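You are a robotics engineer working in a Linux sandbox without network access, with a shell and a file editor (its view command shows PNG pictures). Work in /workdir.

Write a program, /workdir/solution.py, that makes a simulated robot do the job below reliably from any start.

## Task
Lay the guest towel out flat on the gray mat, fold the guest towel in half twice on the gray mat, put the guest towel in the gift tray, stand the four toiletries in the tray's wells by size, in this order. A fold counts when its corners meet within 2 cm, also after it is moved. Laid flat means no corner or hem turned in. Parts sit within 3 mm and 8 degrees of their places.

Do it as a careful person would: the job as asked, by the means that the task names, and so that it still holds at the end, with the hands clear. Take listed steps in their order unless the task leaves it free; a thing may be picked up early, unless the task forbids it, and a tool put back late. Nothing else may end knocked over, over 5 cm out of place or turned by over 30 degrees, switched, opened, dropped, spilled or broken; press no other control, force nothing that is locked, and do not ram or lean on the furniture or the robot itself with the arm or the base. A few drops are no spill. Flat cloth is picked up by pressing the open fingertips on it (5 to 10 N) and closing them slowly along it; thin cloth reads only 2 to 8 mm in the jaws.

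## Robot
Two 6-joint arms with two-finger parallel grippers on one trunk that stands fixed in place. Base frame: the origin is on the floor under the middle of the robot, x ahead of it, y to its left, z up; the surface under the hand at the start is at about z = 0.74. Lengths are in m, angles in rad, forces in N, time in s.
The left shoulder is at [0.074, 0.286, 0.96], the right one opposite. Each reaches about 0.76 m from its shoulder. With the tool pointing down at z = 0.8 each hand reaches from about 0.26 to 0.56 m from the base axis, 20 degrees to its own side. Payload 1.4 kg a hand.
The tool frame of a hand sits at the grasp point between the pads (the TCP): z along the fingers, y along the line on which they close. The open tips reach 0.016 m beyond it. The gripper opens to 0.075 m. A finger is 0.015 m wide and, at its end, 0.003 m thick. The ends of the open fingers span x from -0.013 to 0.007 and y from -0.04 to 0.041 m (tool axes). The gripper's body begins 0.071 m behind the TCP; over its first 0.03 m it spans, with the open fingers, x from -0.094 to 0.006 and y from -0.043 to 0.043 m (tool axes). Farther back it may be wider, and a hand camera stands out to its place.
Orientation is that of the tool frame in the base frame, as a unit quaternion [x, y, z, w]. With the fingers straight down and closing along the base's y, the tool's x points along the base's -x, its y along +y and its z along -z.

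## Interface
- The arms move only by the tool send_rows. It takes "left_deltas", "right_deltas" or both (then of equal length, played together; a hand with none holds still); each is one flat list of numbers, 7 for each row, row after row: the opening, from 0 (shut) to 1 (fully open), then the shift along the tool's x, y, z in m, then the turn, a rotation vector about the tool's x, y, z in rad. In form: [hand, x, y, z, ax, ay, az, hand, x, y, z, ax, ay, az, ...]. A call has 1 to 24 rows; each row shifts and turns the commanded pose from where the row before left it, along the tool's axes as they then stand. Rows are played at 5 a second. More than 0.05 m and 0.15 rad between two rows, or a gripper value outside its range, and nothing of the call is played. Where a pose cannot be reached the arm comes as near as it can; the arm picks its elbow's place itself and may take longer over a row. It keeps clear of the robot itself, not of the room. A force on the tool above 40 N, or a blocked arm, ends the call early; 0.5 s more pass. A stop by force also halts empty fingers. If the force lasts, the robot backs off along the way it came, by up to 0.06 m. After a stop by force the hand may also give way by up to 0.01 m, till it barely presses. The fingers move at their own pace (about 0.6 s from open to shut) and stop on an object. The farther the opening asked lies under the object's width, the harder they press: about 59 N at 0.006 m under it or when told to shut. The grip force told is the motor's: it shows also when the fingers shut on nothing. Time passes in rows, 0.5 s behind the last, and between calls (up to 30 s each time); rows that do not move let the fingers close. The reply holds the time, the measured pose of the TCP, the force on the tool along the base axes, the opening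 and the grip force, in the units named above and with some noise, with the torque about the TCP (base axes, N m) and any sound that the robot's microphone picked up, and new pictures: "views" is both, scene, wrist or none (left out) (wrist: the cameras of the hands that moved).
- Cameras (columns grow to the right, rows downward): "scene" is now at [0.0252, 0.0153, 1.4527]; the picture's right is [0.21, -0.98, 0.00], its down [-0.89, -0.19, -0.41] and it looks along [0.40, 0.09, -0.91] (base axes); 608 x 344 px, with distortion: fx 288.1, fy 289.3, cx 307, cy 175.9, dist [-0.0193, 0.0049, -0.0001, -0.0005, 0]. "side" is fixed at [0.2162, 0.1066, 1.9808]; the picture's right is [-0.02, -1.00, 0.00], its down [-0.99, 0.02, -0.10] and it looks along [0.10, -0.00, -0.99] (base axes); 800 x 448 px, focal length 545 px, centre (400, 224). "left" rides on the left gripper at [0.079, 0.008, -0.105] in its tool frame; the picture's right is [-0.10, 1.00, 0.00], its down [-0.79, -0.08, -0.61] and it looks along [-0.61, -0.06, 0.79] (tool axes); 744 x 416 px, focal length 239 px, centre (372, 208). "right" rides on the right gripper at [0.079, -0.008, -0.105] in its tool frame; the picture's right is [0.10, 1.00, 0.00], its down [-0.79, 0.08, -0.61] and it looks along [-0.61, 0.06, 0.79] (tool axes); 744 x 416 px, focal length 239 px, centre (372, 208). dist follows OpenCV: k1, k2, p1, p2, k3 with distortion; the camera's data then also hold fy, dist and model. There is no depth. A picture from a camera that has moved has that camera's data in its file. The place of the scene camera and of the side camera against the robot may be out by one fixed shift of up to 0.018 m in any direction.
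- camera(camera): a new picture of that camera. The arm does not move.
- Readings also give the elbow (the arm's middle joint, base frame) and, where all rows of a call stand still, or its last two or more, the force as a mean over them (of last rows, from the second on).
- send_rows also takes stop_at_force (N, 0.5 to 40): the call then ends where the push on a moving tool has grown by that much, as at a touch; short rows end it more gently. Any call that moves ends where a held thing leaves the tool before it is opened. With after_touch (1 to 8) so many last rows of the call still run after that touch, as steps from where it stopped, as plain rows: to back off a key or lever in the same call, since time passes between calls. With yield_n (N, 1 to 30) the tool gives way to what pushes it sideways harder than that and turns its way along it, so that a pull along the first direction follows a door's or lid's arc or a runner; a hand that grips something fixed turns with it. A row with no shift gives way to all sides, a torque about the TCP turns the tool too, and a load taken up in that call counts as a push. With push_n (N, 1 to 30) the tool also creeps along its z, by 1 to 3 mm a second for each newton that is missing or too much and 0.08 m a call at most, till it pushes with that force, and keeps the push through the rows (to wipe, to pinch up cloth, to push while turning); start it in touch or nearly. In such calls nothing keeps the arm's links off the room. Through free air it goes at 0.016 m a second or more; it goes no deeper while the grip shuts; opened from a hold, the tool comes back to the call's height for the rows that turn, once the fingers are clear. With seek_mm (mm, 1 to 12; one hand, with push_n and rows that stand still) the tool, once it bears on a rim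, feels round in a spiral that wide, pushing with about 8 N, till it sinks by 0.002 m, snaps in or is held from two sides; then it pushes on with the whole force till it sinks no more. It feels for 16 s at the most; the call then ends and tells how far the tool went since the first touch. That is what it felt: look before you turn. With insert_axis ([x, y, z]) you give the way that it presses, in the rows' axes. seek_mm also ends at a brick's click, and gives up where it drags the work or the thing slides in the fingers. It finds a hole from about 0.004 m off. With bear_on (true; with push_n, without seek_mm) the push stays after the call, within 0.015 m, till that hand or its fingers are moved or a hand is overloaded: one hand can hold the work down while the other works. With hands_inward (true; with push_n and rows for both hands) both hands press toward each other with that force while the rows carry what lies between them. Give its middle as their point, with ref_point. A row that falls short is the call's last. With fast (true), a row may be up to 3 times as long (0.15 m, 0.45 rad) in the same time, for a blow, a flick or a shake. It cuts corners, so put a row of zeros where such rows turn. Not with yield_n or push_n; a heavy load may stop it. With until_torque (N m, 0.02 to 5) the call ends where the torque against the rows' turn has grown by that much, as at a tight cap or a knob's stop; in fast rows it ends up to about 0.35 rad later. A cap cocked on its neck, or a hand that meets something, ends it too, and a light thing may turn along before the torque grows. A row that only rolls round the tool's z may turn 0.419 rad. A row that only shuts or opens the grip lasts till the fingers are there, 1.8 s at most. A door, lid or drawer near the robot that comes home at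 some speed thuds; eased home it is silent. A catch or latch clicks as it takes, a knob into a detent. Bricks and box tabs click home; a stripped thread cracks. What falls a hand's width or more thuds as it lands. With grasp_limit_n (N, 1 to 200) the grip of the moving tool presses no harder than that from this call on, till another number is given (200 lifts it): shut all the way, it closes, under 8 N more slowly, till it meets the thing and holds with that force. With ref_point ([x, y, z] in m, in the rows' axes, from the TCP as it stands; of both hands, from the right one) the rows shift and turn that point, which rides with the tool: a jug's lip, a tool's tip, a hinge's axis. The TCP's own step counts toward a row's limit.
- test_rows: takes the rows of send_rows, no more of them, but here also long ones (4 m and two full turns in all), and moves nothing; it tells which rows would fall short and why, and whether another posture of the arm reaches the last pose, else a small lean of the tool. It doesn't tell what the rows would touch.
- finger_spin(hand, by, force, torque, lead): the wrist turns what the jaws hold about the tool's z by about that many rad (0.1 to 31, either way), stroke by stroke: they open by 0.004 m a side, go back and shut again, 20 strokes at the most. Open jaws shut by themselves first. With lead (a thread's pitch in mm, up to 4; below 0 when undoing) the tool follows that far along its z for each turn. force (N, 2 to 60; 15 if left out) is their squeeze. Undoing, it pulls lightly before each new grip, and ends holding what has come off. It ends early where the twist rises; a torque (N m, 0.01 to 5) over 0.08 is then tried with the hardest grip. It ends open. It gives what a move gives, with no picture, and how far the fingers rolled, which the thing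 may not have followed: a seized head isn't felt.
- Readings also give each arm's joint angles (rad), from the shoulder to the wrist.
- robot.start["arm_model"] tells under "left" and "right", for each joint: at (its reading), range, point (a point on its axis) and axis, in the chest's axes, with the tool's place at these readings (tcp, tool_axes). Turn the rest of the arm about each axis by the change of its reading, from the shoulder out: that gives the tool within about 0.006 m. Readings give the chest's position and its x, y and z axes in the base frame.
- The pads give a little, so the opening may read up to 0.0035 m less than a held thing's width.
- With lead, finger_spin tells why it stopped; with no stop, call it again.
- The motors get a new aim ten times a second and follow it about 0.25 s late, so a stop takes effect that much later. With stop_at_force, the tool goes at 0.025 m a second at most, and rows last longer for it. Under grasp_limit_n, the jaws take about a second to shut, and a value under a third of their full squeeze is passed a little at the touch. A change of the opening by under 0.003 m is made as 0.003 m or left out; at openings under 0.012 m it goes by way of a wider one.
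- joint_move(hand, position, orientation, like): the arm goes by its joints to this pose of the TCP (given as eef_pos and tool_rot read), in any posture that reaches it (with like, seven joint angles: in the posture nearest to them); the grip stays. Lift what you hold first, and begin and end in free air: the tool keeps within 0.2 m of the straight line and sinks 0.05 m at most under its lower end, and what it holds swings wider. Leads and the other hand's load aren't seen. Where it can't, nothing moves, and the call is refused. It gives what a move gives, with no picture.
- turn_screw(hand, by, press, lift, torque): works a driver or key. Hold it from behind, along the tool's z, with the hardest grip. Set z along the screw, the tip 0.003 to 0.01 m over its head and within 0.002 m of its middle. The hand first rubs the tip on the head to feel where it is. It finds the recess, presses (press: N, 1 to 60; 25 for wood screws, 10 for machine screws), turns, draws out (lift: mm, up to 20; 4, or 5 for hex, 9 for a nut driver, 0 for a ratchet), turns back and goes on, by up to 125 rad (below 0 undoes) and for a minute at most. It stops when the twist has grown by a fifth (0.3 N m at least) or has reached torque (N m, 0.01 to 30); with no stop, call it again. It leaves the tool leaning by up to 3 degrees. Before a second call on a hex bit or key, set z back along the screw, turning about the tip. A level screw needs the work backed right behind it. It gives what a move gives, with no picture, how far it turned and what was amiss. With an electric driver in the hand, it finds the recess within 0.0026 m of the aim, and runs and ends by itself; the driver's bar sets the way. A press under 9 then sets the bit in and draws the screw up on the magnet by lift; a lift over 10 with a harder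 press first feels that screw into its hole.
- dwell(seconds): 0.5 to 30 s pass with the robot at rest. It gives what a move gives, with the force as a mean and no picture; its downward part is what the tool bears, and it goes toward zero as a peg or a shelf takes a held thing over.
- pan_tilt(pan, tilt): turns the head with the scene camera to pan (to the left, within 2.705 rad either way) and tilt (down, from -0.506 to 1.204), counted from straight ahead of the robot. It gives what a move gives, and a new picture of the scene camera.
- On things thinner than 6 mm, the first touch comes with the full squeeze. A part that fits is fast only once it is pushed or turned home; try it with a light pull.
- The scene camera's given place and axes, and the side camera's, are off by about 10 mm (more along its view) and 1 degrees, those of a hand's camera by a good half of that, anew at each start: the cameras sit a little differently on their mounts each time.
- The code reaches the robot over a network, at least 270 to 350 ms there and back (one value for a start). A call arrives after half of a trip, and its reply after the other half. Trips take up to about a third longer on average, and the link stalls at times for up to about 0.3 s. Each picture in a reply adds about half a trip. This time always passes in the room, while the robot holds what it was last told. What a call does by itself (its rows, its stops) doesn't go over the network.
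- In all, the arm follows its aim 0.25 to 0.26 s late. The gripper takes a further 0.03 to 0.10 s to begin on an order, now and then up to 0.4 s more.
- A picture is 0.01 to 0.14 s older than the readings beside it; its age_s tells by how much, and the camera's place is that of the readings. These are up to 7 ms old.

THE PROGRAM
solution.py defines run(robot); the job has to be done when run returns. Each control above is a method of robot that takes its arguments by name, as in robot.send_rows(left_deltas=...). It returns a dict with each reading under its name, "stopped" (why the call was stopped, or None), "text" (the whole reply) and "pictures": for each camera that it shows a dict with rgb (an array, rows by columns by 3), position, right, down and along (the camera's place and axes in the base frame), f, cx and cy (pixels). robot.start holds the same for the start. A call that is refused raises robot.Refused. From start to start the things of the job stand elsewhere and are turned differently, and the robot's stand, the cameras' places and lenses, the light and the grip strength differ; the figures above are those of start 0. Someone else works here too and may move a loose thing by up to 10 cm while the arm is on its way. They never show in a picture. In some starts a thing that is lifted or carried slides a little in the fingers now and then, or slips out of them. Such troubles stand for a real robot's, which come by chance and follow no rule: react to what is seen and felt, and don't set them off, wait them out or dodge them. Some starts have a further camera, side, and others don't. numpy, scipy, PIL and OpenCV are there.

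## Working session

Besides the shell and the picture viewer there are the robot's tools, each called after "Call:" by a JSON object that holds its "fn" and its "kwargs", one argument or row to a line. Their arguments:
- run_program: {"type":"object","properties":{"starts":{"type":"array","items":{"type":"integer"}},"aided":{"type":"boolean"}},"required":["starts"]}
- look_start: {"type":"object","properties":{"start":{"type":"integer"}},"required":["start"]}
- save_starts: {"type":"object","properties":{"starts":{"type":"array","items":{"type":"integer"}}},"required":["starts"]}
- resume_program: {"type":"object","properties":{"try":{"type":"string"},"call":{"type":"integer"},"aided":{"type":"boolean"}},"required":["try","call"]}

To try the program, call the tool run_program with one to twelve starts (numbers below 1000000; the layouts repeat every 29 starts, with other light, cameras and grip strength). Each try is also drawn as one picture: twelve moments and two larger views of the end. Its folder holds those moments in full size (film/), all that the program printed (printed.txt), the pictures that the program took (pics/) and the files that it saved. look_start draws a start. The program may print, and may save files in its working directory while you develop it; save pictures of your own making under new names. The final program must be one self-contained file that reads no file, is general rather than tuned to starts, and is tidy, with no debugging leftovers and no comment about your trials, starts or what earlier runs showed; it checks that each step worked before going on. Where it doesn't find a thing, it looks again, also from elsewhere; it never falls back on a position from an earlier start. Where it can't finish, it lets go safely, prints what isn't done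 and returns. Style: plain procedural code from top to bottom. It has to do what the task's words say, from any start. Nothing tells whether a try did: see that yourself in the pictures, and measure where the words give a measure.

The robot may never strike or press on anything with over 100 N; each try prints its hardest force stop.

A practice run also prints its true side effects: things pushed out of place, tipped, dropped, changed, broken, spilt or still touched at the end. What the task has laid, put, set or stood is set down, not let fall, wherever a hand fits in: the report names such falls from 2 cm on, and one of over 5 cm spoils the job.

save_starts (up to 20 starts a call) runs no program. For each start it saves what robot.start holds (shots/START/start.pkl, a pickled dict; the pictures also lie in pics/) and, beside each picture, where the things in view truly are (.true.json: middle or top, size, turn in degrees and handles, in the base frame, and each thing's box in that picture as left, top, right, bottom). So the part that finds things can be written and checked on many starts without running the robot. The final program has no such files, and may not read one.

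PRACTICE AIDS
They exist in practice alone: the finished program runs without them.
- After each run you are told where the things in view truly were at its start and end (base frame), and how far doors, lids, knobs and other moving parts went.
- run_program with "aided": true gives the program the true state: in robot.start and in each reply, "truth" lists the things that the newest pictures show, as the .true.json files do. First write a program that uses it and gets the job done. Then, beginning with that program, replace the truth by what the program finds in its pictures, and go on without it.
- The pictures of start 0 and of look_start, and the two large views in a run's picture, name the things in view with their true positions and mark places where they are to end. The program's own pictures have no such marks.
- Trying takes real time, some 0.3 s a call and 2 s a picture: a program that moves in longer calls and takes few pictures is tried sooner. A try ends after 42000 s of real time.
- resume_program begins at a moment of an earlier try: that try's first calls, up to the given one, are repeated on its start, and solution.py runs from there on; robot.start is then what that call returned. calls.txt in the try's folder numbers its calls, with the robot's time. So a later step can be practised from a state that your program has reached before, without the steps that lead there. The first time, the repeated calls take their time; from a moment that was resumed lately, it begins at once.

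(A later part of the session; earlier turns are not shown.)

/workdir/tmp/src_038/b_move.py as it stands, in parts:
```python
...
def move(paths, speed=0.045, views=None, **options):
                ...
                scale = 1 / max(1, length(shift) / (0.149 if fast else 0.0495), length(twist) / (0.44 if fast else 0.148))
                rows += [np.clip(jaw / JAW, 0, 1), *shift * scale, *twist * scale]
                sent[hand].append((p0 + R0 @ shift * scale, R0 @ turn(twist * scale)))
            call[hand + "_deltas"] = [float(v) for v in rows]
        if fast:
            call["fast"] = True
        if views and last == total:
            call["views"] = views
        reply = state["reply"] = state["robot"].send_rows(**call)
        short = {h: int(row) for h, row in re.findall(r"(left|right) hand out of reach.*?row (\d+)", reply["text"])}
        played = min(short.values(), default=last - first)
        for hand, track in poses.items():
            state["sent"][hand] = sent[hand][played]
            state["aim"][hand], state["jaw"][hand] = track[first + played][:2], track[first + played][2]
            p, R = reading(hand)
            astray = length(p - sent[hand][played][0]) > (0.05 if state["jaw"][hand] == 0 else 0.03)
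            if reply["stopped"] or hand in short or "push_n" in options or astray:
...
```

```bash
cd /workdir; for r in 036 038; do for d in runs/${r}_start*; do grep -v '^  #' $d/log.txt | awk -v s=${d: -4} '/STATE ready/{on=1;o=""} on&&/\] carry/{o=$3 $4} on&&/\] (drift|down|closed)/{x=$0; sub(/^\[[0-9]+\] /,"",x); sub(/ left /,"",x); o=o " " x} on&&/hanging/{print s,$1,o,"H",$3; on=0}' | python -c "
import sys,re
for l in sys.stdin:
    l=re.sub(r'-?\d+\.\d*(e-?\d+)?',lambda m:'%.0f'%(float(m[0])*1000) if abs(float(m[0]))<.06 else '%.2f'%float(m[0]),l); print(re.sub(r' +',' ',l).strip()[:250])"; done; echo; done
```

```text
4524 [563] left1 drift[1 0] [0.12 0 0 ] [0.39 0.26] down[ 0 4 -1] [0.13 0.19 3] [-0.30, -0.80, 10.90] closed[-5 6 0] 20 [2.90, -5.10, 2.20] H 15
4554 [736] left1 drift[0 5 ] [0.09 0 0 ] [0.38 0.27] down[-3 4 2] [ 0.09 0.20 -8] [5.50, -1.70, 9.20] closed[-4 3 2] 20 [-2.80, 0.40, 4.30] H 18
4585 [466] left1 drift[-2 2] [0.11 0 0 ] [0.38 0.26] down[ 2 2 -2] [ 0.11 0.19 -2] [0.20, -0.90, 12.30] closed[-6 7 -1] 19 [5.90, -5.50, 1.10] H 14
4615 [1584] left-1 drift[2 1] [1.17 0 0 ] [0.32 0.25] down[ 2 -0 -1] [ 1.16 -0.19 3] [-0.90, 2.60, 5.60] closed[-1 0 -1] 20 [0.30, -0.40, 4.30] H 13
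4682 [917] left1 drift[1 2] [0 0 0] [0.37 0.24] down[-0 2 0] [8 0.19 1 ] [-0.90, 0, 12.70] closed[-4 4 1] 19 [2.00, -3.30, 3.20] H 16
4713 [1028] left1 drift[2 6] [0 0 0] [0.43 0.28] down[-2 4 2] [5 0.20 3] [0.50, -1.70, 10.10] closed[-6 5 2] 18 [7.30, -5.00, 0] H 12
4713 [1774] left1 drift[2 4] [0.10 0 0 ] [0.43 0.30] down[-1 3 2] [0.10 0.19 2] [-1.70, -0.20, 9.70] closed[-5 3 2] 18 [3.00, -3.00, 4.00] H 15
4809 [283] left1 drift[-1 4] [0.11 0 0 ] [0.39 0.31] down[-0 5 -0] [ 0.11 0.20 -3] [-1.60, -0.50, 9.80] closed[-1 5 -0] 20 [-6.40, 1.20, 4.40] H 19
4839 [633] left-1 drift[3 2] [1.17 0 0 ] [0.31 0.33] down[ 2 -1 2] [ 1.16 -0.19 -2] [-3.30, 1.30, 18.60] closed[-0 -4 2 ] 20 [-0.10, 0, 3.10] H 18

4905 [336] left-1 drift[3 2] [-0.09 0 0 ] [0.39 0.30] down[-1 -3 -0] [-0.09 -0.19 -3] [-3.60, -0.30, 10.40] closed[-2 2 -0] 20 [4.40, 11.10, 12.30] H 10
4905 [1782] left-1 drift[3 1] [-0.17 0 0 ] [0.40 0.33] down[-1 -3 -0] [-0.17 -0.19 0] [-0.30, 1.10, 11.30] closed[-2 -3 3] 20 [-3.90, -0.40, 6.10] H 19
4940 [332] left-1 drift[2 3] [0.39 0 0 ] [0.34 0.42] down[ 1 -4 -1] [ 0.39 -0.19 -4] [-3.20, -0.90, 13.20] closed[-4 5 -2 ] 22 [-3.90, 12.10, 16.40] H 20
4940 [1037] left-1 drift[4 3 ] [0.43 0 0 ] [0.34 0.42] down[ 1 -3 -0] [ 0.43 -0.19 -6] [-3.20, -0.70, 12.50] closed[-3 3 -2] 21 [-4.40, 12.50, 15.10] H 16
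4940 [1811] left-1 drift[2 4] [0.40 0 0 ] [0.34 0.40] down[ 1 -3 -1] [ 0.39 -0.19 1] [-1.90, 1.30, 12.00] closed[-3 2 -2] 22 [-4.50, 14.00, 16.40] H 20
4975 [918] left-1 drift[2 0] [-0.20 0 0 ] [0.40 0.30] down[-2 -2 0] [-0.20 -0.19 -0] [0.40, 1.10, 11.80] closed[-4 -3 2 ] 20 [-4.30, 0.60, 6.70] H 20
4975 [1566] left-1 drift[4 3 ] [0.42 0 0 ] [0.37 0.34] down[ 0 -2 -0] [ 0.41 -0.19 2] [-0.10, 2.40, 12.00] closed[ 1 -5 -0] 21 [-3.60, -0.80, 6.70] H 18
5006 [337] left-1 drift[3 2] [0 0 0] [0.36 0.34] down[-1 -2 0] [-12 -0.19 2] [-2.00, 0.50, 11.10] closed[-3 3 1] 22 [0.60, 6.90, 9.50] H 19
5042 [759] left1 drift[1 2] [0.07 0 0 ] [0.40 0.29 ] down[-0 2 1] [ 0.08 0.20 -1] [-1.60, -0.60, 9.40] closed[-2 2 1] 20 [0.80, -3.20, 5.20] H 17
5042 [1673] left1 drift[1 3] [57 0 0 ] [0.39 0.31] down[2 4 1] [0.07 0.20 9] [0.80, -2.20, 12.50] closed[-3 5 1] 19 [5.50, -3.90, 0.30] H 16
5074 [622] left-1 drift[5 2] [0.49 0 0 ] [0.37 0.34] down[ 0 -4 -2] [ 0.49 -0.19 -8] [-2.30, 2.40, 12.70] closed[-1 -5 -1] 22 [-3.80, -1.60, 3.20] H 19
5089 [307] left1 drift[-0 2 ] [0.09 0 0 ] [0.41 0.27] down[0 3 1] [ 0.09 0.19 -1] [6.30, -2.00, 8.80] closed[-3 3 2 ] 20 [-3.30, 0.10, 2.10] H 17
5089 [1650] left1 drift[-0 4] [0 0 0] [0.38 0.26] down[1 6 1] [4 0.20 6] [-1.80, -0.60, 11.40] closed[-1 6 0] 19 [-0.60, -1.60, 5.90] H 16
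5170 [1912] left1 drift[-0 2] [0.09 0 0 ] [0.39 0.25] down[-1 4 0 ] [ 0.09 0.20 -2] [-0.30, -1.20, 12.20] closed[-5 6 1] 19 [-0.80, -0.10, 3.40] H 13
5210 [300] left1 drift[-0 2] [0.12 0 0 ] [0.42 0.26] down[-2 3 1] [ 0.13 0.20 -3] [0.10, -0.60, 10.30] closed[-5 3 1] 20 [5.90, -6.10, 6.30] H 16
5210 [1206] left1 drift[-0 3 ] [22 0 0 ] [0.39 0.25] down[1 4 1] [ 27 0.20 -1] [-4.60, 2.00, 11.20] closed[-0 3 2] 19 [-1.80, 0.40, 4.00] H 16
5232 [438] left1 drift[0 5 ] [0.08 0 0 ] [0.39 0.26] down[-1 4 1 ] [ 0.08 0.20 -2] [6.10, -1.90, 8.50] closed[-3 4 2] 22 [0, -1.20, 2.10] H 19
```

```bash
cd /workdir; grep -l "restore(" src/x*.py; cat src/x18.py; ls runs | grep -v "_start[0-9]*$" | tail -20; ls runs | wc -l; cat tmp/queue.json
```

```text
src/x3.py
src/x4.py

DEV_VIEWS,DEV_SCENE,DEV_BOTH=None,None,None
V=dict(limit=6000)
def fake(): return 'fake' in os.getcwd()
DIRS=[(dx,np.cos(e),np.sin(e)) for e in (0.15,0.3,0.45,0.6) for dx in (0.0,-0.2,-0.45,-0.9)]
def run(robot):
    robot=Spy(robot); begin(robot); v=startno()//29%12; log('survey',survey()); truth_solids(); park(['right'])
    state['place']=state['mat']; y0=state['mat'][1]-0.02; rng=np.random.default_rng(v)
    def touch(R,spot,jaw,tag):
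        P=hand_points('left',jaw)@R.T; low=P[P[:,2].argmin()]; p=at(spot,MAT_TOP+0.012)-low
        move({'left':[step(state['aim']['left'][0]*[1,1,0]+UP*0.93),step([0.36,y0,0.93],grip_axes([-0.4,0,0])),step(p*[1,1,0]+UP*0.91,R,jaw),step(p+UP*0.03),step(p,rows=3),step(rows=2)]},0.06)
        down=(-state['aim']['left'][1][2]).tolist()
        for _ in range(2): move({'left':[step(rows=14)]},push_n=5.0,insert_axis=down)
        p,R=measured('left'); log('TOUCH',tag,(-R[2]).round(4).tolist(),round(p[2]-MAT_TOP,4),round(grip_width('left'),4),state['reply']['left_ft_force'],p.round(3))
    touch(grip_axes([0,0,0]),np.array([0.33,y0]),0.0,'ref')
    for k in range(4):
        d=unit(DIRS[(4*v+k+v//4)%16]); jaw=(0.0,0.04,0.075)[v//4]; opts=[]
        for s in (1,-1):
            base=upright(-d*[1,s,1]).T
            for yaw in np.arange(36)*np.pi/18:
                for x in (0.26,0.3,0.34):
                    R=turn(UP*yaw)@base; P=hand_points('left',jaw)@R.T; low=P[P[:,2].argmin()]; p=at([x,y0],MAT_TOP)-low
                    m=min(reach_margin('left',p+UP*z,R) for z in (-0.02,0.1)); Q=p+P
                    room=min(clearance(Q+UP*0.012).min()-0.011,0)-np.maximum(0.16-length(Q[Q[:,2]<0.8,:2]-state['mat'][:2]-[0.02,0.19]),0).max()
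                    opts.append((-min(m,0.4)-30*room+0.3*abs(joint_angles('left',p,R)[0][5]),R,np.array([x,y0])))
        c,R,spot=min(opts,key=lambda o:o[0]); log('opt',c,R@d)
        if c<0.3: touch(R,spot,jaw,k)
    move({'left':[step(state['aim']['left'][0]+UP*0.08)]})
318
[]
```

```bash
cd /workdir; cat src/x4.py | head -70; ls runs | head -30 | tr '\n' ' '; head -5 runs/038_start5074/calls.txt; grep -n "STATE ready" -B2 -A22 runs/038_start5074/log.txt | grep -E "#|plan|slide|packet" | sed 's/send_rows //' | cut -c1-150 | head -20
```

```text
def grip_axes(yaw,cant,tilt):
    return turn(at(ray(yaw),0.0)*cant)@tool_axes(yaw)@turn([0.0,-tilt,0.0])
def best_tilt(hand,poses):
    best=-np.inf,0.0
    for tilt in sorted(np.arange(-0.9,0.91,0.05),key=abs):
        fit=0.0
        for tip,yaw,cant,jaw in poses:
            R=grip_axes(yaw,cant,tilt); p=tip-R[:,2]*TIP; pts=hand_points(hand,jaw)
            fit=min(fit,reach_margin(hand,p,R)/0.15-1,(clearance(p+pts@R.T)-np.minimum(0.008,(TIP-pts[:,2])*0.1)).min()/0.008)
        if fit>best[0]+0.02: best=fit,tilt
    log('tilt',best); return best[1]
def clamp(hand,edge_at,inward,yaw,tilt,h,depth=0.032,jaw=0.04,c1=0.45,push=3.0):
    def pose(j,up=0.0):
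        c=min(np.arcsin(min(h/j,1)),c1)
        return at(edge_at+inward*(depth-j*np.cos(c)/2),MAT_TOP+h/2+0.007*abs(np.sin(tilt))+up),grip_axes(yaw,c*np.sign(inward@left_of(ray(yaw))),tilt)
    tip,R=pose(jaw,0.05); travel({hand:(tip,R)},JAW,'wrist')
    tip,R=pose(jaw,0.012); move({hand:[tip_step(tip,R,jaw,3)]}); settle({hand:tip_step(tip,R)[:2]},0.002,1)
    move({hand:[step(rows=8)]},push_n=push,views='wrist')
    base=aimed_tip(hand)-pose(jaw)[0]; log('down',base); base[2]-=0.002
    path=[tip_step(pose(j)[0]+base,pose(j)[1],j) for j in np.arange(jaw,0.0125,-0.004)]
    move({hand:path},views='wrist'); log('closing',fingertip(hand)-pose(grip_width(hand))[0],yaw_and_lean(measured(hand)[1]))
    tip,R=pose(0.008)
    move({hand:[tip_step(tip+base+UP*0.0003*k,R,0.0) for k in range(4)]},views='wrist'); log('closed',fingertip(hand)-tip,yaw_and_lean(measured(hand)[1]))
def release(hand,away,jaw=0.02):
    R=state['aim'][hand][1]; a=aimed_tip(hand)
    move({hand:[tip_step(a+at(away*0.005,0),R,jaw),tip_step(a+at(away*0.01,0.002),R,rows=2),tip_step(a+at(away*0.035,0.015),R,rows=3),tip_step(a+at(away*0.04,0.06),R,rows=2)]},views='wrist')
def nip(hand,spot,yaw,tilt,jaw,push,z=0.748):
    R=grip_axes(yaw,0,tilt); travel({hand:(at(spot,z+0.06),R)},JAW,'wrist')
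    tip=at(spot,z+0.018); move({hand:[tip_step(tip,R,jaw,3)]}); settle({hand:tip_step(tip,R)[:2]},0.002,2)
    move({hand:[step(rows=9)]},push_n=push,views='wrist'); log('down',fingertip(hand)-at(spot,MAT_TOP),yaw_and_lean(measured(hand)[1]))
    move({hand:[step(jaw=0.0,rows=6)]},push_n=push,views='wrist'); log('closed',fingertip(hand)-at(spot,MAT_TOP),yaw_and_lean(measured(hand)[1]))
def lay(hand,end,d,L,floor,yaw,tilt,extra=0.045,c=0.5):
    sg=np.sign(-d@left_of(ray(yaw)))
    def pose(s,z,l): return air_step(hand,at(end+d*(s-L-extra),floor+z),*yaw_and_lean(grip_axes(yaw,sg*l,tilt)))
    move({hand:[pose(-0.01,L+0.035,0.15),step(rows=3)]},speed=0.04,views='both'); tw('hung')
    move({hand:[pose(0.03,L,0.25),pose(0.085,L-0.045,0.3)]},speed=0.02,views='both'); tw('touched')
    move({hand:[pose(L+extra-0.02,0.028,c),pose(L+extra,0.02,c)]},speed=0.025,views='both'); tw('laid')
def run(robot):
    robot=Spy(robot); begin(robot); job=next_job(); restore(job['run']); log(job); print(job)
    look('scene'); c=tw('start'); hand='left'; fake='fake' in os.getcwd()
    w=unit(c[0,:2]-c[3,:2]); u=-left_of(w); yaw=heading(u)
    by=(c[3]-c[2])[:2]; e=c[2,:2]-u*0.018
    tilt=best_tilt(hand,[(at(e,0.747),yaw,0.2,0.008),(at(e+by,0.78),yaw,0.55,0.02)])
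    clamp(hand,e,w,yaw,tilt,0.002,0.026,0.036,0.2)
    a=fingertip(hand); R=state['aim'][hand][1]
    move({hand:[tip_step(a+UP*0.025,R,rows=2)]},views='wrist'); c1=tw('up'); b=at(e+w*0.024+(c1[3]-c[2])[:2],0.755)
    move({hand:[tip_step(b+UP*0.015,R,rows=3),tip_step(b,grip_axes(yaw,0.55,tilt),rows=2)]},views='wrist'); tw('there')
    release(hand,-w*0.6); c=tw('adjusted')
    mid=c[:,:2].mean(0)-u*0.058; end=mid-w*0.1-u*0.03
    tilt=best_tilt(hand,[(at(mid,0.945),yaw,0,0.008),(at(end+w*0.21,0.94),yaw,0.15,0.008)])
    nip(hand,mid,yaw,tilt,0.06,8.0); a=fingertip(hand)[:2]
    move({hand:[tip_step(at(a,0.83),grip_axes(yaw,0,tilt))]},speed=0.025,views='both'); tw('half')
    move({hand:[tip_step(at(a,0.945),grip_axes(yaw,0,tilt))]},speed=0.03,views='both'); c=tw('lifted')
    if c[:,2].max()>0.85: return
    lay(hand,end,-w,0.162,MAT_TOP,yaw,tilt)
    release(hand,-w*0.5,0.045); c=tw('fold2')
    move({hand:[air_step(hand,at(end+w*0.03-u*0.0,0.87),-1.2,jaw=JAW),step(rows=2)]},speed=0.08,views='both'); c=tw('fold2b'); log(true_thing('guest towel'))
    if fake: c=np.array([at(end+w*0.16+u*0.06,0.75)]*4)
    m=end+w*((c[:,:2].mean(0)-end)@w-0.185)
    t=state['solids']['tray'][0]; centre=from_frame([-0.036,0],t); v=left_of(ray(t[2])); v=-v*np.sign(v@(centre-arm_base(hand)))
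    y2=heading(v)+np.pi/2
    tilt=best_tilt(hand,[(at(m+w*0.04,0.75),yaw,0.45,0.008),(at(centre-v*0.11,0.93),y2,0.4,0.008),(at(centre+v*0.07,0.78),y2,0.5,0.04)])
    clamp(hand,m,w,yaw,tilt,0.011,0.05,0.068,0.4)
    a=fingertip(hand)[:2]
    move({hand:[air_step(hand,at(a+w*s,z),*yaw_and_lean(grip_axes(yaw,l,tilt))) for s,z,l in((0.005,0.79,0.4),(0.04,0.85,0.3),(0.1,0.91,0.15),(0.12,0.95,0))]},speed=0.03,views='both'); c=tw('lifted')
    lay(hand,centre+v*0.065,v,0.14,FLOOR,y2,tilt,0.035)
    release(hand,v*0.5,0.045); tw('in')
    move({hand:[air_step(hand,at(centre+v*0.06-ray(y2)*0.04,0.88),-1.5,jaw=JAW),step(rows=2)]},speed=0.08,views='both'); c=tw('end'); print(c)
003_start0 004_start0 004_start29 004_start58 005_start0 005_start1 005_start15 005_start25 005_start29 005_start36 005_start38 005_start58 005_start65 005_start67 005_start7 005_start9 006_start0 006_start100 006_start117 006_start151 006_start189 006_start219 006_start257 006_start269 006_start31 006_start312 006_start329 006_start62 007_start0 007_start29 1 1.3 s pan_tilt
2 3.3 s send_rows
3 5.8 s send_rows
4 8.3 s send_rows
5 11.6 s send_rows
441-  #223 t=572.3 real=1860 {'left_deltas': 11, 'fast': True} l [0.0896, 0.559, 0.9771] F[0.0, 6.6, 1.1] w0.0745 g0.1   []
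442-  #224 t=None real=1861 camera {'camera': 'scene'}   ['260_scene.png']
444-  #225 t=None real=1862 camera {'camera': 'scene'}   ['261_scene.png']
445-[572] packet [ 0.3659  0.3232 -1.4486] [0.0966 0.0727] 0.92
447-[572] plan 33.57 0.58
449-[572] slide left 0.31 [0.3659 0.3232] [0.0597 0.0023] -2.9391712001750854 [1.5422 0.     0.    ] [-1.397  0.     0.   ]
450-  #226 t=577.7 real=1866 {'left_deltas': 11, 'fast': True} l [0.3628, 0.3235, 0.8181] F[-0.3, -0.4, 3.2] w0.0745 g0.1   []
451-  #227 t=579.1 real=1868 {'left_deltas': 3} l [0.364, 0.3239, 0.7928] F[0.6, 0.8, 3.4] w0.0745 g0.1   []
452-  #228 t=582.4 real=1883 {'push_n': 6.5, 'left_deltas': 12} l [0.3641, 0.3233, 0.77] F[-0.6, 0.1, 9.2] w0.0747 g0.6   []
454-  #229 t=588.0 real=1925 {'push_n': 6.5, 'left_deltas': 24} l [0.4104, 0.3337, 0.7658] F[2.8, 1.2, 8.8] w0.0743 g0.0   []
455-  #230 t=589.2 real=1935 {'push_n': 6.5, 'left_deltas': 2} l [0.4109, 0.3342, 0.7656] F[1.6, 0.4, 10.7] w0.0743 g0.2   []
456-  #231 t=590.9 real=1944 {'left_deltas': 4} l [0.4284, 0.3276, 0.8267] F[-0.1, 0.3, -4.2] w0.0745 g0.1   []
457-  #232 t=594.8 real=1947 {'left_deltas': 15, 'fast': True} l [0.1288, 0.5896, 0.9732] F[-0.3, -0.9, -3.5] w0.0745 g0.1   []
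458-  #233 t=597.1 real=1948 {'left_deltas': 7, 'fast': True} l [0.0879, 0.5589, 0.981] F[0.9, 5.8, 0.9] w0.0745 g0.0   []
459-  #234 t=None real=1949 camera {'camera': 'scene'}   ['270_scene.png']
460-[597] packet [ 0.4182  0.3277 -4.2241] [0.0953 0.072 ] 0.89
461-[597] after slide TOWEL [[0.32, 0.382, 0.743], [0.321, 0.38, 0.752], [0.319, 0.384, 0.759], [0.328, 0.372, 0.768]] open 0.26 top 0.788 edges [0.00
```

```bash
cd /workdir && ls src && wc -l src/*.py && cat src/i_meet.py
```

```text
a_base.py
b_move.py
c_see.py
d_survey.py
dev.py
e_tray.py
f_hand.py
g_towel.py
h_cloth.py
i_fold.py
i_meet.py
j_things.py
k_wells.py
l_main.py
old
x10.py
x11.py
x12.py
x13.py
x14.py
x15.py
x16.py
x17.py
x18.py
x19.py
x2.py
x20.py
x21.py
x22.py
x3.py
x4.py
x5.py
x6.py
x7.py
x8.py
x9.py
xp.py
   140 src/a_base.py
   121 src/b_move.py
   229 src/c_see.py
   147 src/d_survey.py
    76 src/dev.py
    87 src/e_tray.py
   155 src/f_hand.py
   210 src/g_towel.py
   644 src/h_cloth.py
   253 src/i_fold.py
    64 src/i_meet.py
   139 src/j_things.py
   343 src/k_wells.py
   201 src/l_main.py
    80 src/x10.py
    23 src/x11.py
    65 src/x12.py
    52 src/x13.py
    49 src/x14.py
    58 src/x15.py
   100 src/x16.py
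    36 src/x17.py
    28 src/x18.py
    40 src/x19.py
   107 src/x2.py
    28 src/x20.py
    28 src/x21.py
    26 src/x22.py
    63 src/x3.py
    69 src/x4.py
    21 src/x5.py
    33 src/x6.py
    37 src/x7.py
    13 src/x8.py
    25 src/x9.py
    25 src/xp.py
  3815 total


# ---------------------------------------------------------------- judging whether the corners meet

# A look from above shows only the corners that stick out. So many guesses at all four are kept: each step shifts them as
# cloth does, and each look thins them out. They are told along and across the folded towel, from the lowest layer up.
# A step's table holds, for the three upper layers, the usual shift and its spread in mm, and how far the layers move alike.
GUESSES, MEET = 30000, 0.02
FIRST_FOLD = [[-6.0, -2.0], [-11.7, 2.0], [0.0, 0.0]], [[4.4, 6.5], [4.2, 6.0], [0.0, 0.0]], 0.0
SECOND_FOLD = [[1.3, 0.9], [10.3, -5.5], [-11.3, -5.0]], [[1.2, 1.8], [5.2, 8.3], [3.3, 6.9]], [0.6, 0.8]
TURNING = [[1.1, -1.5], [1.1, -1.8], [1.1, -2.8]], 2.0, 0.4
CARRYING = [[7.9, 3.0], [5.6, 4.5], [9.5, 10.7]], [[2.8, 4.1], [2.3, 3.8], [4.1, 5.0]], [0.5, 0.8]
JOSTLING = 0.0, 1.8, 0.4


def widest(points):
    return length(points[..., None, :] - points[..., None, :, :]).max((-1, -2))


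def after(guesses, *steps):
    """Guesses at the corners, and whether these have met all along, when some more steps have been made."""
    layers, met = guesses
    for usual, spread, alike in steps:
        luck = 0.82 * DICE.standard_t(6, (GUESSES, 4, 2))
        shifts = usual + spread * (luck[:, :1] * np.sqrt(alike) + luck[:, 1:] * np.sqrt(1 - np.array(alike)))
        layers = layers + np.insert(shifts, 0, 0.0, 1) / 1000
        met = met & (widest(layers) < MEET)
    return layers, met


def first_guesses():
    """The guesses for a towel that is folded once: at either end, the upper corner against the lower one."""
    layers, _ = after((np.zeros((GUESSES, 4, 2)), True), FIRST_FOLD)
    return layers, length(layers).max(1) < MEET


def note_step(made):
    state["guesses"] = after(state["guesses"], made)


def thin_out(misfit):
    """Keep the guesses the likelier the better they fit."""
    odds = (1 + misfit ** 2 / 4) ** -3
    kept = DICE.choice(GUESSES, GUESSES, p=odds / odds.sum())
    state["guesses"] = [part[kept] for part in state["guesses"]]


def note_look(stack, which):
    """Thin the guesses out by a look at some of the layers, the top one last: what it shows is a corner, and no other sticks out."""
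    layers = state["guesses"][0][:, which]
    shown = stack[1:] - stack[0] - [0.0011, -0.0005]
    apart = (layers - layers[:, -1:] + DICE.normal(0, 0.0015, (GUESSES, 1, 2)))[:, :, None] - shown
    thin_out(np.hypot(length(apart).min(1).max(1) / 0.0025, np.maximum(apart.max(-1).min(-1).max(1), 0) / 0.002))


def note_overlap(offset):
    """Thin the guesses out by where the top corner is seen, from where the second one was seen before it was covered."""
    layers = state["guesses"][0]
    thin_out(length((layers[:, 3] - layers[:, 1] + [-0.0081, 0.0023] - offset) / [0.003, 0.0025]))


def chance(*steps):
    """How likely it is that the corners meet, also after these steps."""
    return after(state["guesses"], *steps)[1].mean()
```

```bash
cd /workdir && cat src/l_main.py && cat src/x22.py
```

```text
# ---------------------------------------------------------------- the job

def look_around():
    """Learn how the robot stands, and where mat, tray, board and toiletries are; returns whether the mat and the tray showed."""
    if not any(survey() and state["tray"] is not None for _ in range(3)):
        return False
    note_tray(state["tray"])
    for view in other_views():
        board = find_board(view, state["tray"])
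        if board is not None:
            state["solids"]["board"] = board, BOARD_HALF, 0.0, BOARD_TOP
            break
    return True


def folded_outline(size, facing, thick):
    """The folded towel's rim, pose and half size, and whether it is a rectangle of about this size."""
    rim, _ = towel_outline(thick)
    pose, half = packet_pose(rim, facing)
    log("packet", pose, half, round(area(rim) / (4 * half.prod()), 2))
    return rim, pose, half, np.abs(half - size).max() < 0.016 and area(rim) > 3.3 * half.prod()


def lie_together(stack):
    """Whether the corners that a look has shown lie together; a top layer that isn't smooth may hide more."""
    return stack is not None and stack[1] > 0.8 and widest(stack[0]) < MEET - 0.001


def corners_meet(pose, half, margin, *steps):
    """Look at the folded towel's corners; returns whether they surely meet, also after some steps. Less will do as time runs out."""
    stack = peek_at_stack(from_frame(half, pose), ray(pose[2] + np.array([0, np.pi / 2])), ground(pose[:2]) + 0.018)
    covered = state.pop("covered", None)
    if not lie_together(stack):
        return False
    if covered is not None:
        note_overlap(in_frame(from_frame(half + stack[0][0], pose), np.append(covered, pose[2])))
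    note_look(stack[0], [0, 1, 2, 3])
    log("CHANCE", round(chance(), 3), round(chance(*steps), 3), round(widest(stack[0]), 4), (state["guesses"][0].mean(0)[1:] * 100).round(1).tolist())
    return chance(*steps) + margin > 0.885 - 0.4 * spent() ** 2


def packet_home():
    """The pose at which the left hand opens the folded towel best."""
    place = state["place"]
    return np.append(from_frame([0.085, max(0.29 - place[1], -0.07)], place), place[2] - np.pi / 2)


def push_packet(pose, goal):
    """Push the folded towel to a pose; it lags a little behind the turning fingers."""
    if slide(pose[:2], goal[:2] - pose[:2], 1.05 * (wrap(goal[2] - pose[2] + 0.6) - 0.6)):
        state["open"] = goal[2]; state["expect"] = goal
    note_step(TURNING)


def fold_once(lies):
    """Lay the towel flat and fold it in half. Like the steps that follow, this returns how the towel then lies."""
    take_stock(set())
    state["place"] = work_place()
    rim = lay_flat(lies)
    log("FLAT" if rim is not None else "NOT FLAT")
    return "anyhow" if rim is None else "halved" if first_fold(rim) else "unhandy"


def fold_again():
    """Push the strip to where the left hand folds it best, check its corners, and fold it a second time."""
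    place = state["place"]
    for pushed in (False, True):
        rim, _, _, regular = folded_outline(STRIP_HALF, place[2] - np.pi / 2, 0.008)
        dev_strip()
        near_left, near_right, far_right, far_left = corners = corners_of(rim)
        state["corners"] = far_left
        if not regular:
            return "askew"
        spare = MAT[1] - 0.012 - in_frame(corners, state["mat"])[:, 1].max()
        leftward = np.clip(max(0.2 - far_right[1], 0.06 - room_around(corners).min()), 0, 0.12)
        shift = from_frame([np.clip(-in_frame(near_left, place)[0], -0.04, 0.03), min(leftward, spare)], place) - place[:2]
        if pushed or length(shift) < 0.025:
            break
        slide((near_left + far_left) / 2 + unit(far_right - far_left) * 0.06, shift)
    along = unit(far_right - far_left)
    state.update(open=heading(along), guesses=first_guesses(), covered=None)
    for near, far, outward, layers in ((near_right, far_right, along, [0, 1]), (near_left, far_left, -along, [3, 2])):
        axes = np.array([left_of(along), outward])
        stack = peek_at_stack(far, axes, MAT_TOP + 0.009)
        log("STRIP", round(length(far - near), 4), stack and round(widest(stack[0]), 4))
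        if spent() < 0.75 and (length(far - near) > 0.134 or stack is not None and not lie_together(stack)):
            return "askew"
        if stack is not None:
            note_look(stack[0][:, ::-1], layers)
        if stack is not None and far is far_right:
            state["covered"] = far + stack[0][0] @ axes
    note_step(SECOND_FOLD)
    return "folded" if second_fold(rim) else "halved"


def check_fold():
    """See whether the corners meet on the mat so well that they are likely to stay together on the way to the tray."""
    _, pose, half, regular = folded_outline(PACKET_HALF, state["open"], 0.016)
    tw("fold2")
    state["corners"] = from_frame(half, pose)
    if not regular:
        return "halved"
    return "ready" if corners_meet(pose, half, 0.17, CARRYING) or spent() > 0.75 else "askew"


def put_in_tray():
    """Carry the folded towel into the tray; where it lies awkwardly for that, it is first pushed and turned on the mat."""
    take_stock(set())
    for pushed in (False, True):
        rim, pose, half, regular = folded_outline(PACKET_HALF, state["open"], 0.016)
        if not regular:
            return "anyhow"
        if pushed: tw("after slide")
        options = landings(half, tray_poses(half), FLOOR)
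        cost, hand, grip, end = plan_carry(pose, half, options)
        log("plan", round(cost, 2), round(options[0][0], 2))
        goal, better = (pose, cost) if pushed or cost < options[0][0] + 0.8 else handy_pose(pose, half, options)
        if better > cost - 0.4:
            break
        push_packet(pose, goal)
    state["expect"] = end["pose"]
    log("carry", hand, grip["side"], grip["turn"], end["turn"], end["cant"], end["slope"], end["pose"])
    if cost > 16 or not take({hand: grip}, rim, 10):
        note_step(JOSTLING)
        return "folded"
    note_step(CARRYING)
    return "in the tray" if carry_packet(hand, grip, end) else "anyhow"


def check_in_tray():
    """See whether the towel lies within the tray's compartment with its corners together; if they aren't, take it out again."""
    for pushed in (False, True):
        rim, pose, half, regular = folded_outline(PACKET_HALF, state["open"], 0.016)
        tw("after nudge" if pushed else "after tray")
        if not regular or ground(pose[:2]) < FLOOR:
            return "anyhow"
        local = in_frame(rim, state["tray"]) - COMPARTMENT
        low, high = np.percentile(local, [2, 98], axis=0)
        log("lies", in_frame(pose, state["expect"]), wrap(pose[2] - state["expect"][2]), low + COMPARTMENT_HALF, COMPARTMENT_HALF - high)
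        out = np.maximum(high, -low) > COMPARTMENT_HALF + 0.004
        if pushed or not out.any():
            break
        slide(pose[:2], from_frame(-out.astype(float) * (low + high) / 2, state["tray"]) - state["tray"][:2])
        note_step(JOSTLING)
    log("TRAY", state["whole"], round(area(rim) / (4 * half.prod()), 3))
    if state["whole"] and area(rim) > 3.57 * half.prod() and corners_meet(pose, half, 0.0):
        return "done"
    if spent() > 0.75:
        return "uneven"
    goals = [packet_home() + change for change in ([0, 0, 0], [0.04, 0, -np.pi / 2], [0.04, -0.06, -np.pi / 2])]
    goals = [goal for goal in goals if room_around(goal[:2]) > 0.11] or goals[:1]
    cost, hand, grip, end = plan_carry(pose, half, landings(half, goals, MAT_TOP))
    state["expect"] = end["pose"]
    state["corners"] = from_frame(half, end["pose"])
    state["whole"] = False
    log("carry", hand, grip["side"], grip["turn"], end["turn"], end["cant"], end["slope"], end["pose"])
    if cost < 16 and not take({hand: grip}, rim, 10):
        return "in the tray"
    return "askew" if cost < 16 and carry_packet(hand, grip, end) else "anyhow"


def fold_towel():
    """Work the towel from step to step, going back where one hasn't worked; returns how it lies in the end."""
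    steps = {"halved": fold_again, "folded": check_fold, "ready": put_in_tray, "in the tray": check_in_tray}
    lies, passed = "heaped", []
    while lies not in ("done", "uneven") and spent() < 1:
        if lies in steps and passed.count(lies) < 3:
            passed.append(lies)
            lies = steps[lies]()
        else:
            lies, passed = fold_once("askew" if lies in steps else lies), []
        log("STATE", lies)
        let_go()
    return lies


def do_job():
    """Do the steps in their order; returns what isn't done."""
    if not look_around():
        return "the mat or the tray wasn't found, so nothing is done"
    state["berth"] = 0.015
    lies = fold_towel()
    if lies not in ("done", "uneven"):
        return "the towel isn't folded and in the tray, and the toiletries aren't in their wells"
    state["berth"], state["solids"]["towel"] = 0.0, None
    note_tray(state["tray"])
    undone = [f"the {name} isn't in its well" for name in stand_toiletries()]
    return ", ".join(["the folded towel's corners don't meet"] * (lies == "uneven") + undone)


def run(robot):
    begin(robot)
    try:
        undone = do_job()
    except (robot.Refused, LookupError) as trouble:
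        undone = f"the job was given up ({trouble})"
    let_go()
    park(HANDS)
    print("Not done: " + undone if undone else "Done.")

DEV_VIEWS,DEV_SCENE,DEV_BOTH=None,None,None
END=1900
def now(): return state['reply']['time_s']
def fake(): return 'fake' in os.getcwd()
def spent(): return 1.01*(now()>END)
def dev_strip(): tw('fold1')
def dev_stack(found,corner,axes,cost): tw('peek'); log('stack',None if found is None else (np.round(corner+found[0]@axes,4).tolist(),round(float(found[1]),2)),axes.tolist(),round(cost,2))
real_look_around,job=look_around,run
def look_around():
    if fake(): survey(); truth_solids(); return True
    ok=real_look_around(); log('survey',ok,state.get('mat'),state.get('tray'),true_thing('gift tray'),state['solids'].get('board')); state['late']=END+150
    return ok
if 'fake' in os.getcwd():
    def take_stock(s): return s
def run(robot):
    try: job(Spy(robot))
    except Exception:
        import traceback; log('ERROR',traceback.format_exc()); print(traceback.format_exc()[-300:])
if fake(): FOUR_LAYERS=0.001
if fake():
    real_meet=corners_meet
    def corners_meet(*a): real_meet(*a); return True
else:
    real_meet=corners_meet
    def corners_meet(pose,half,margin,*a): return real_meet(pose,half,margin*2.2,*a)
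```

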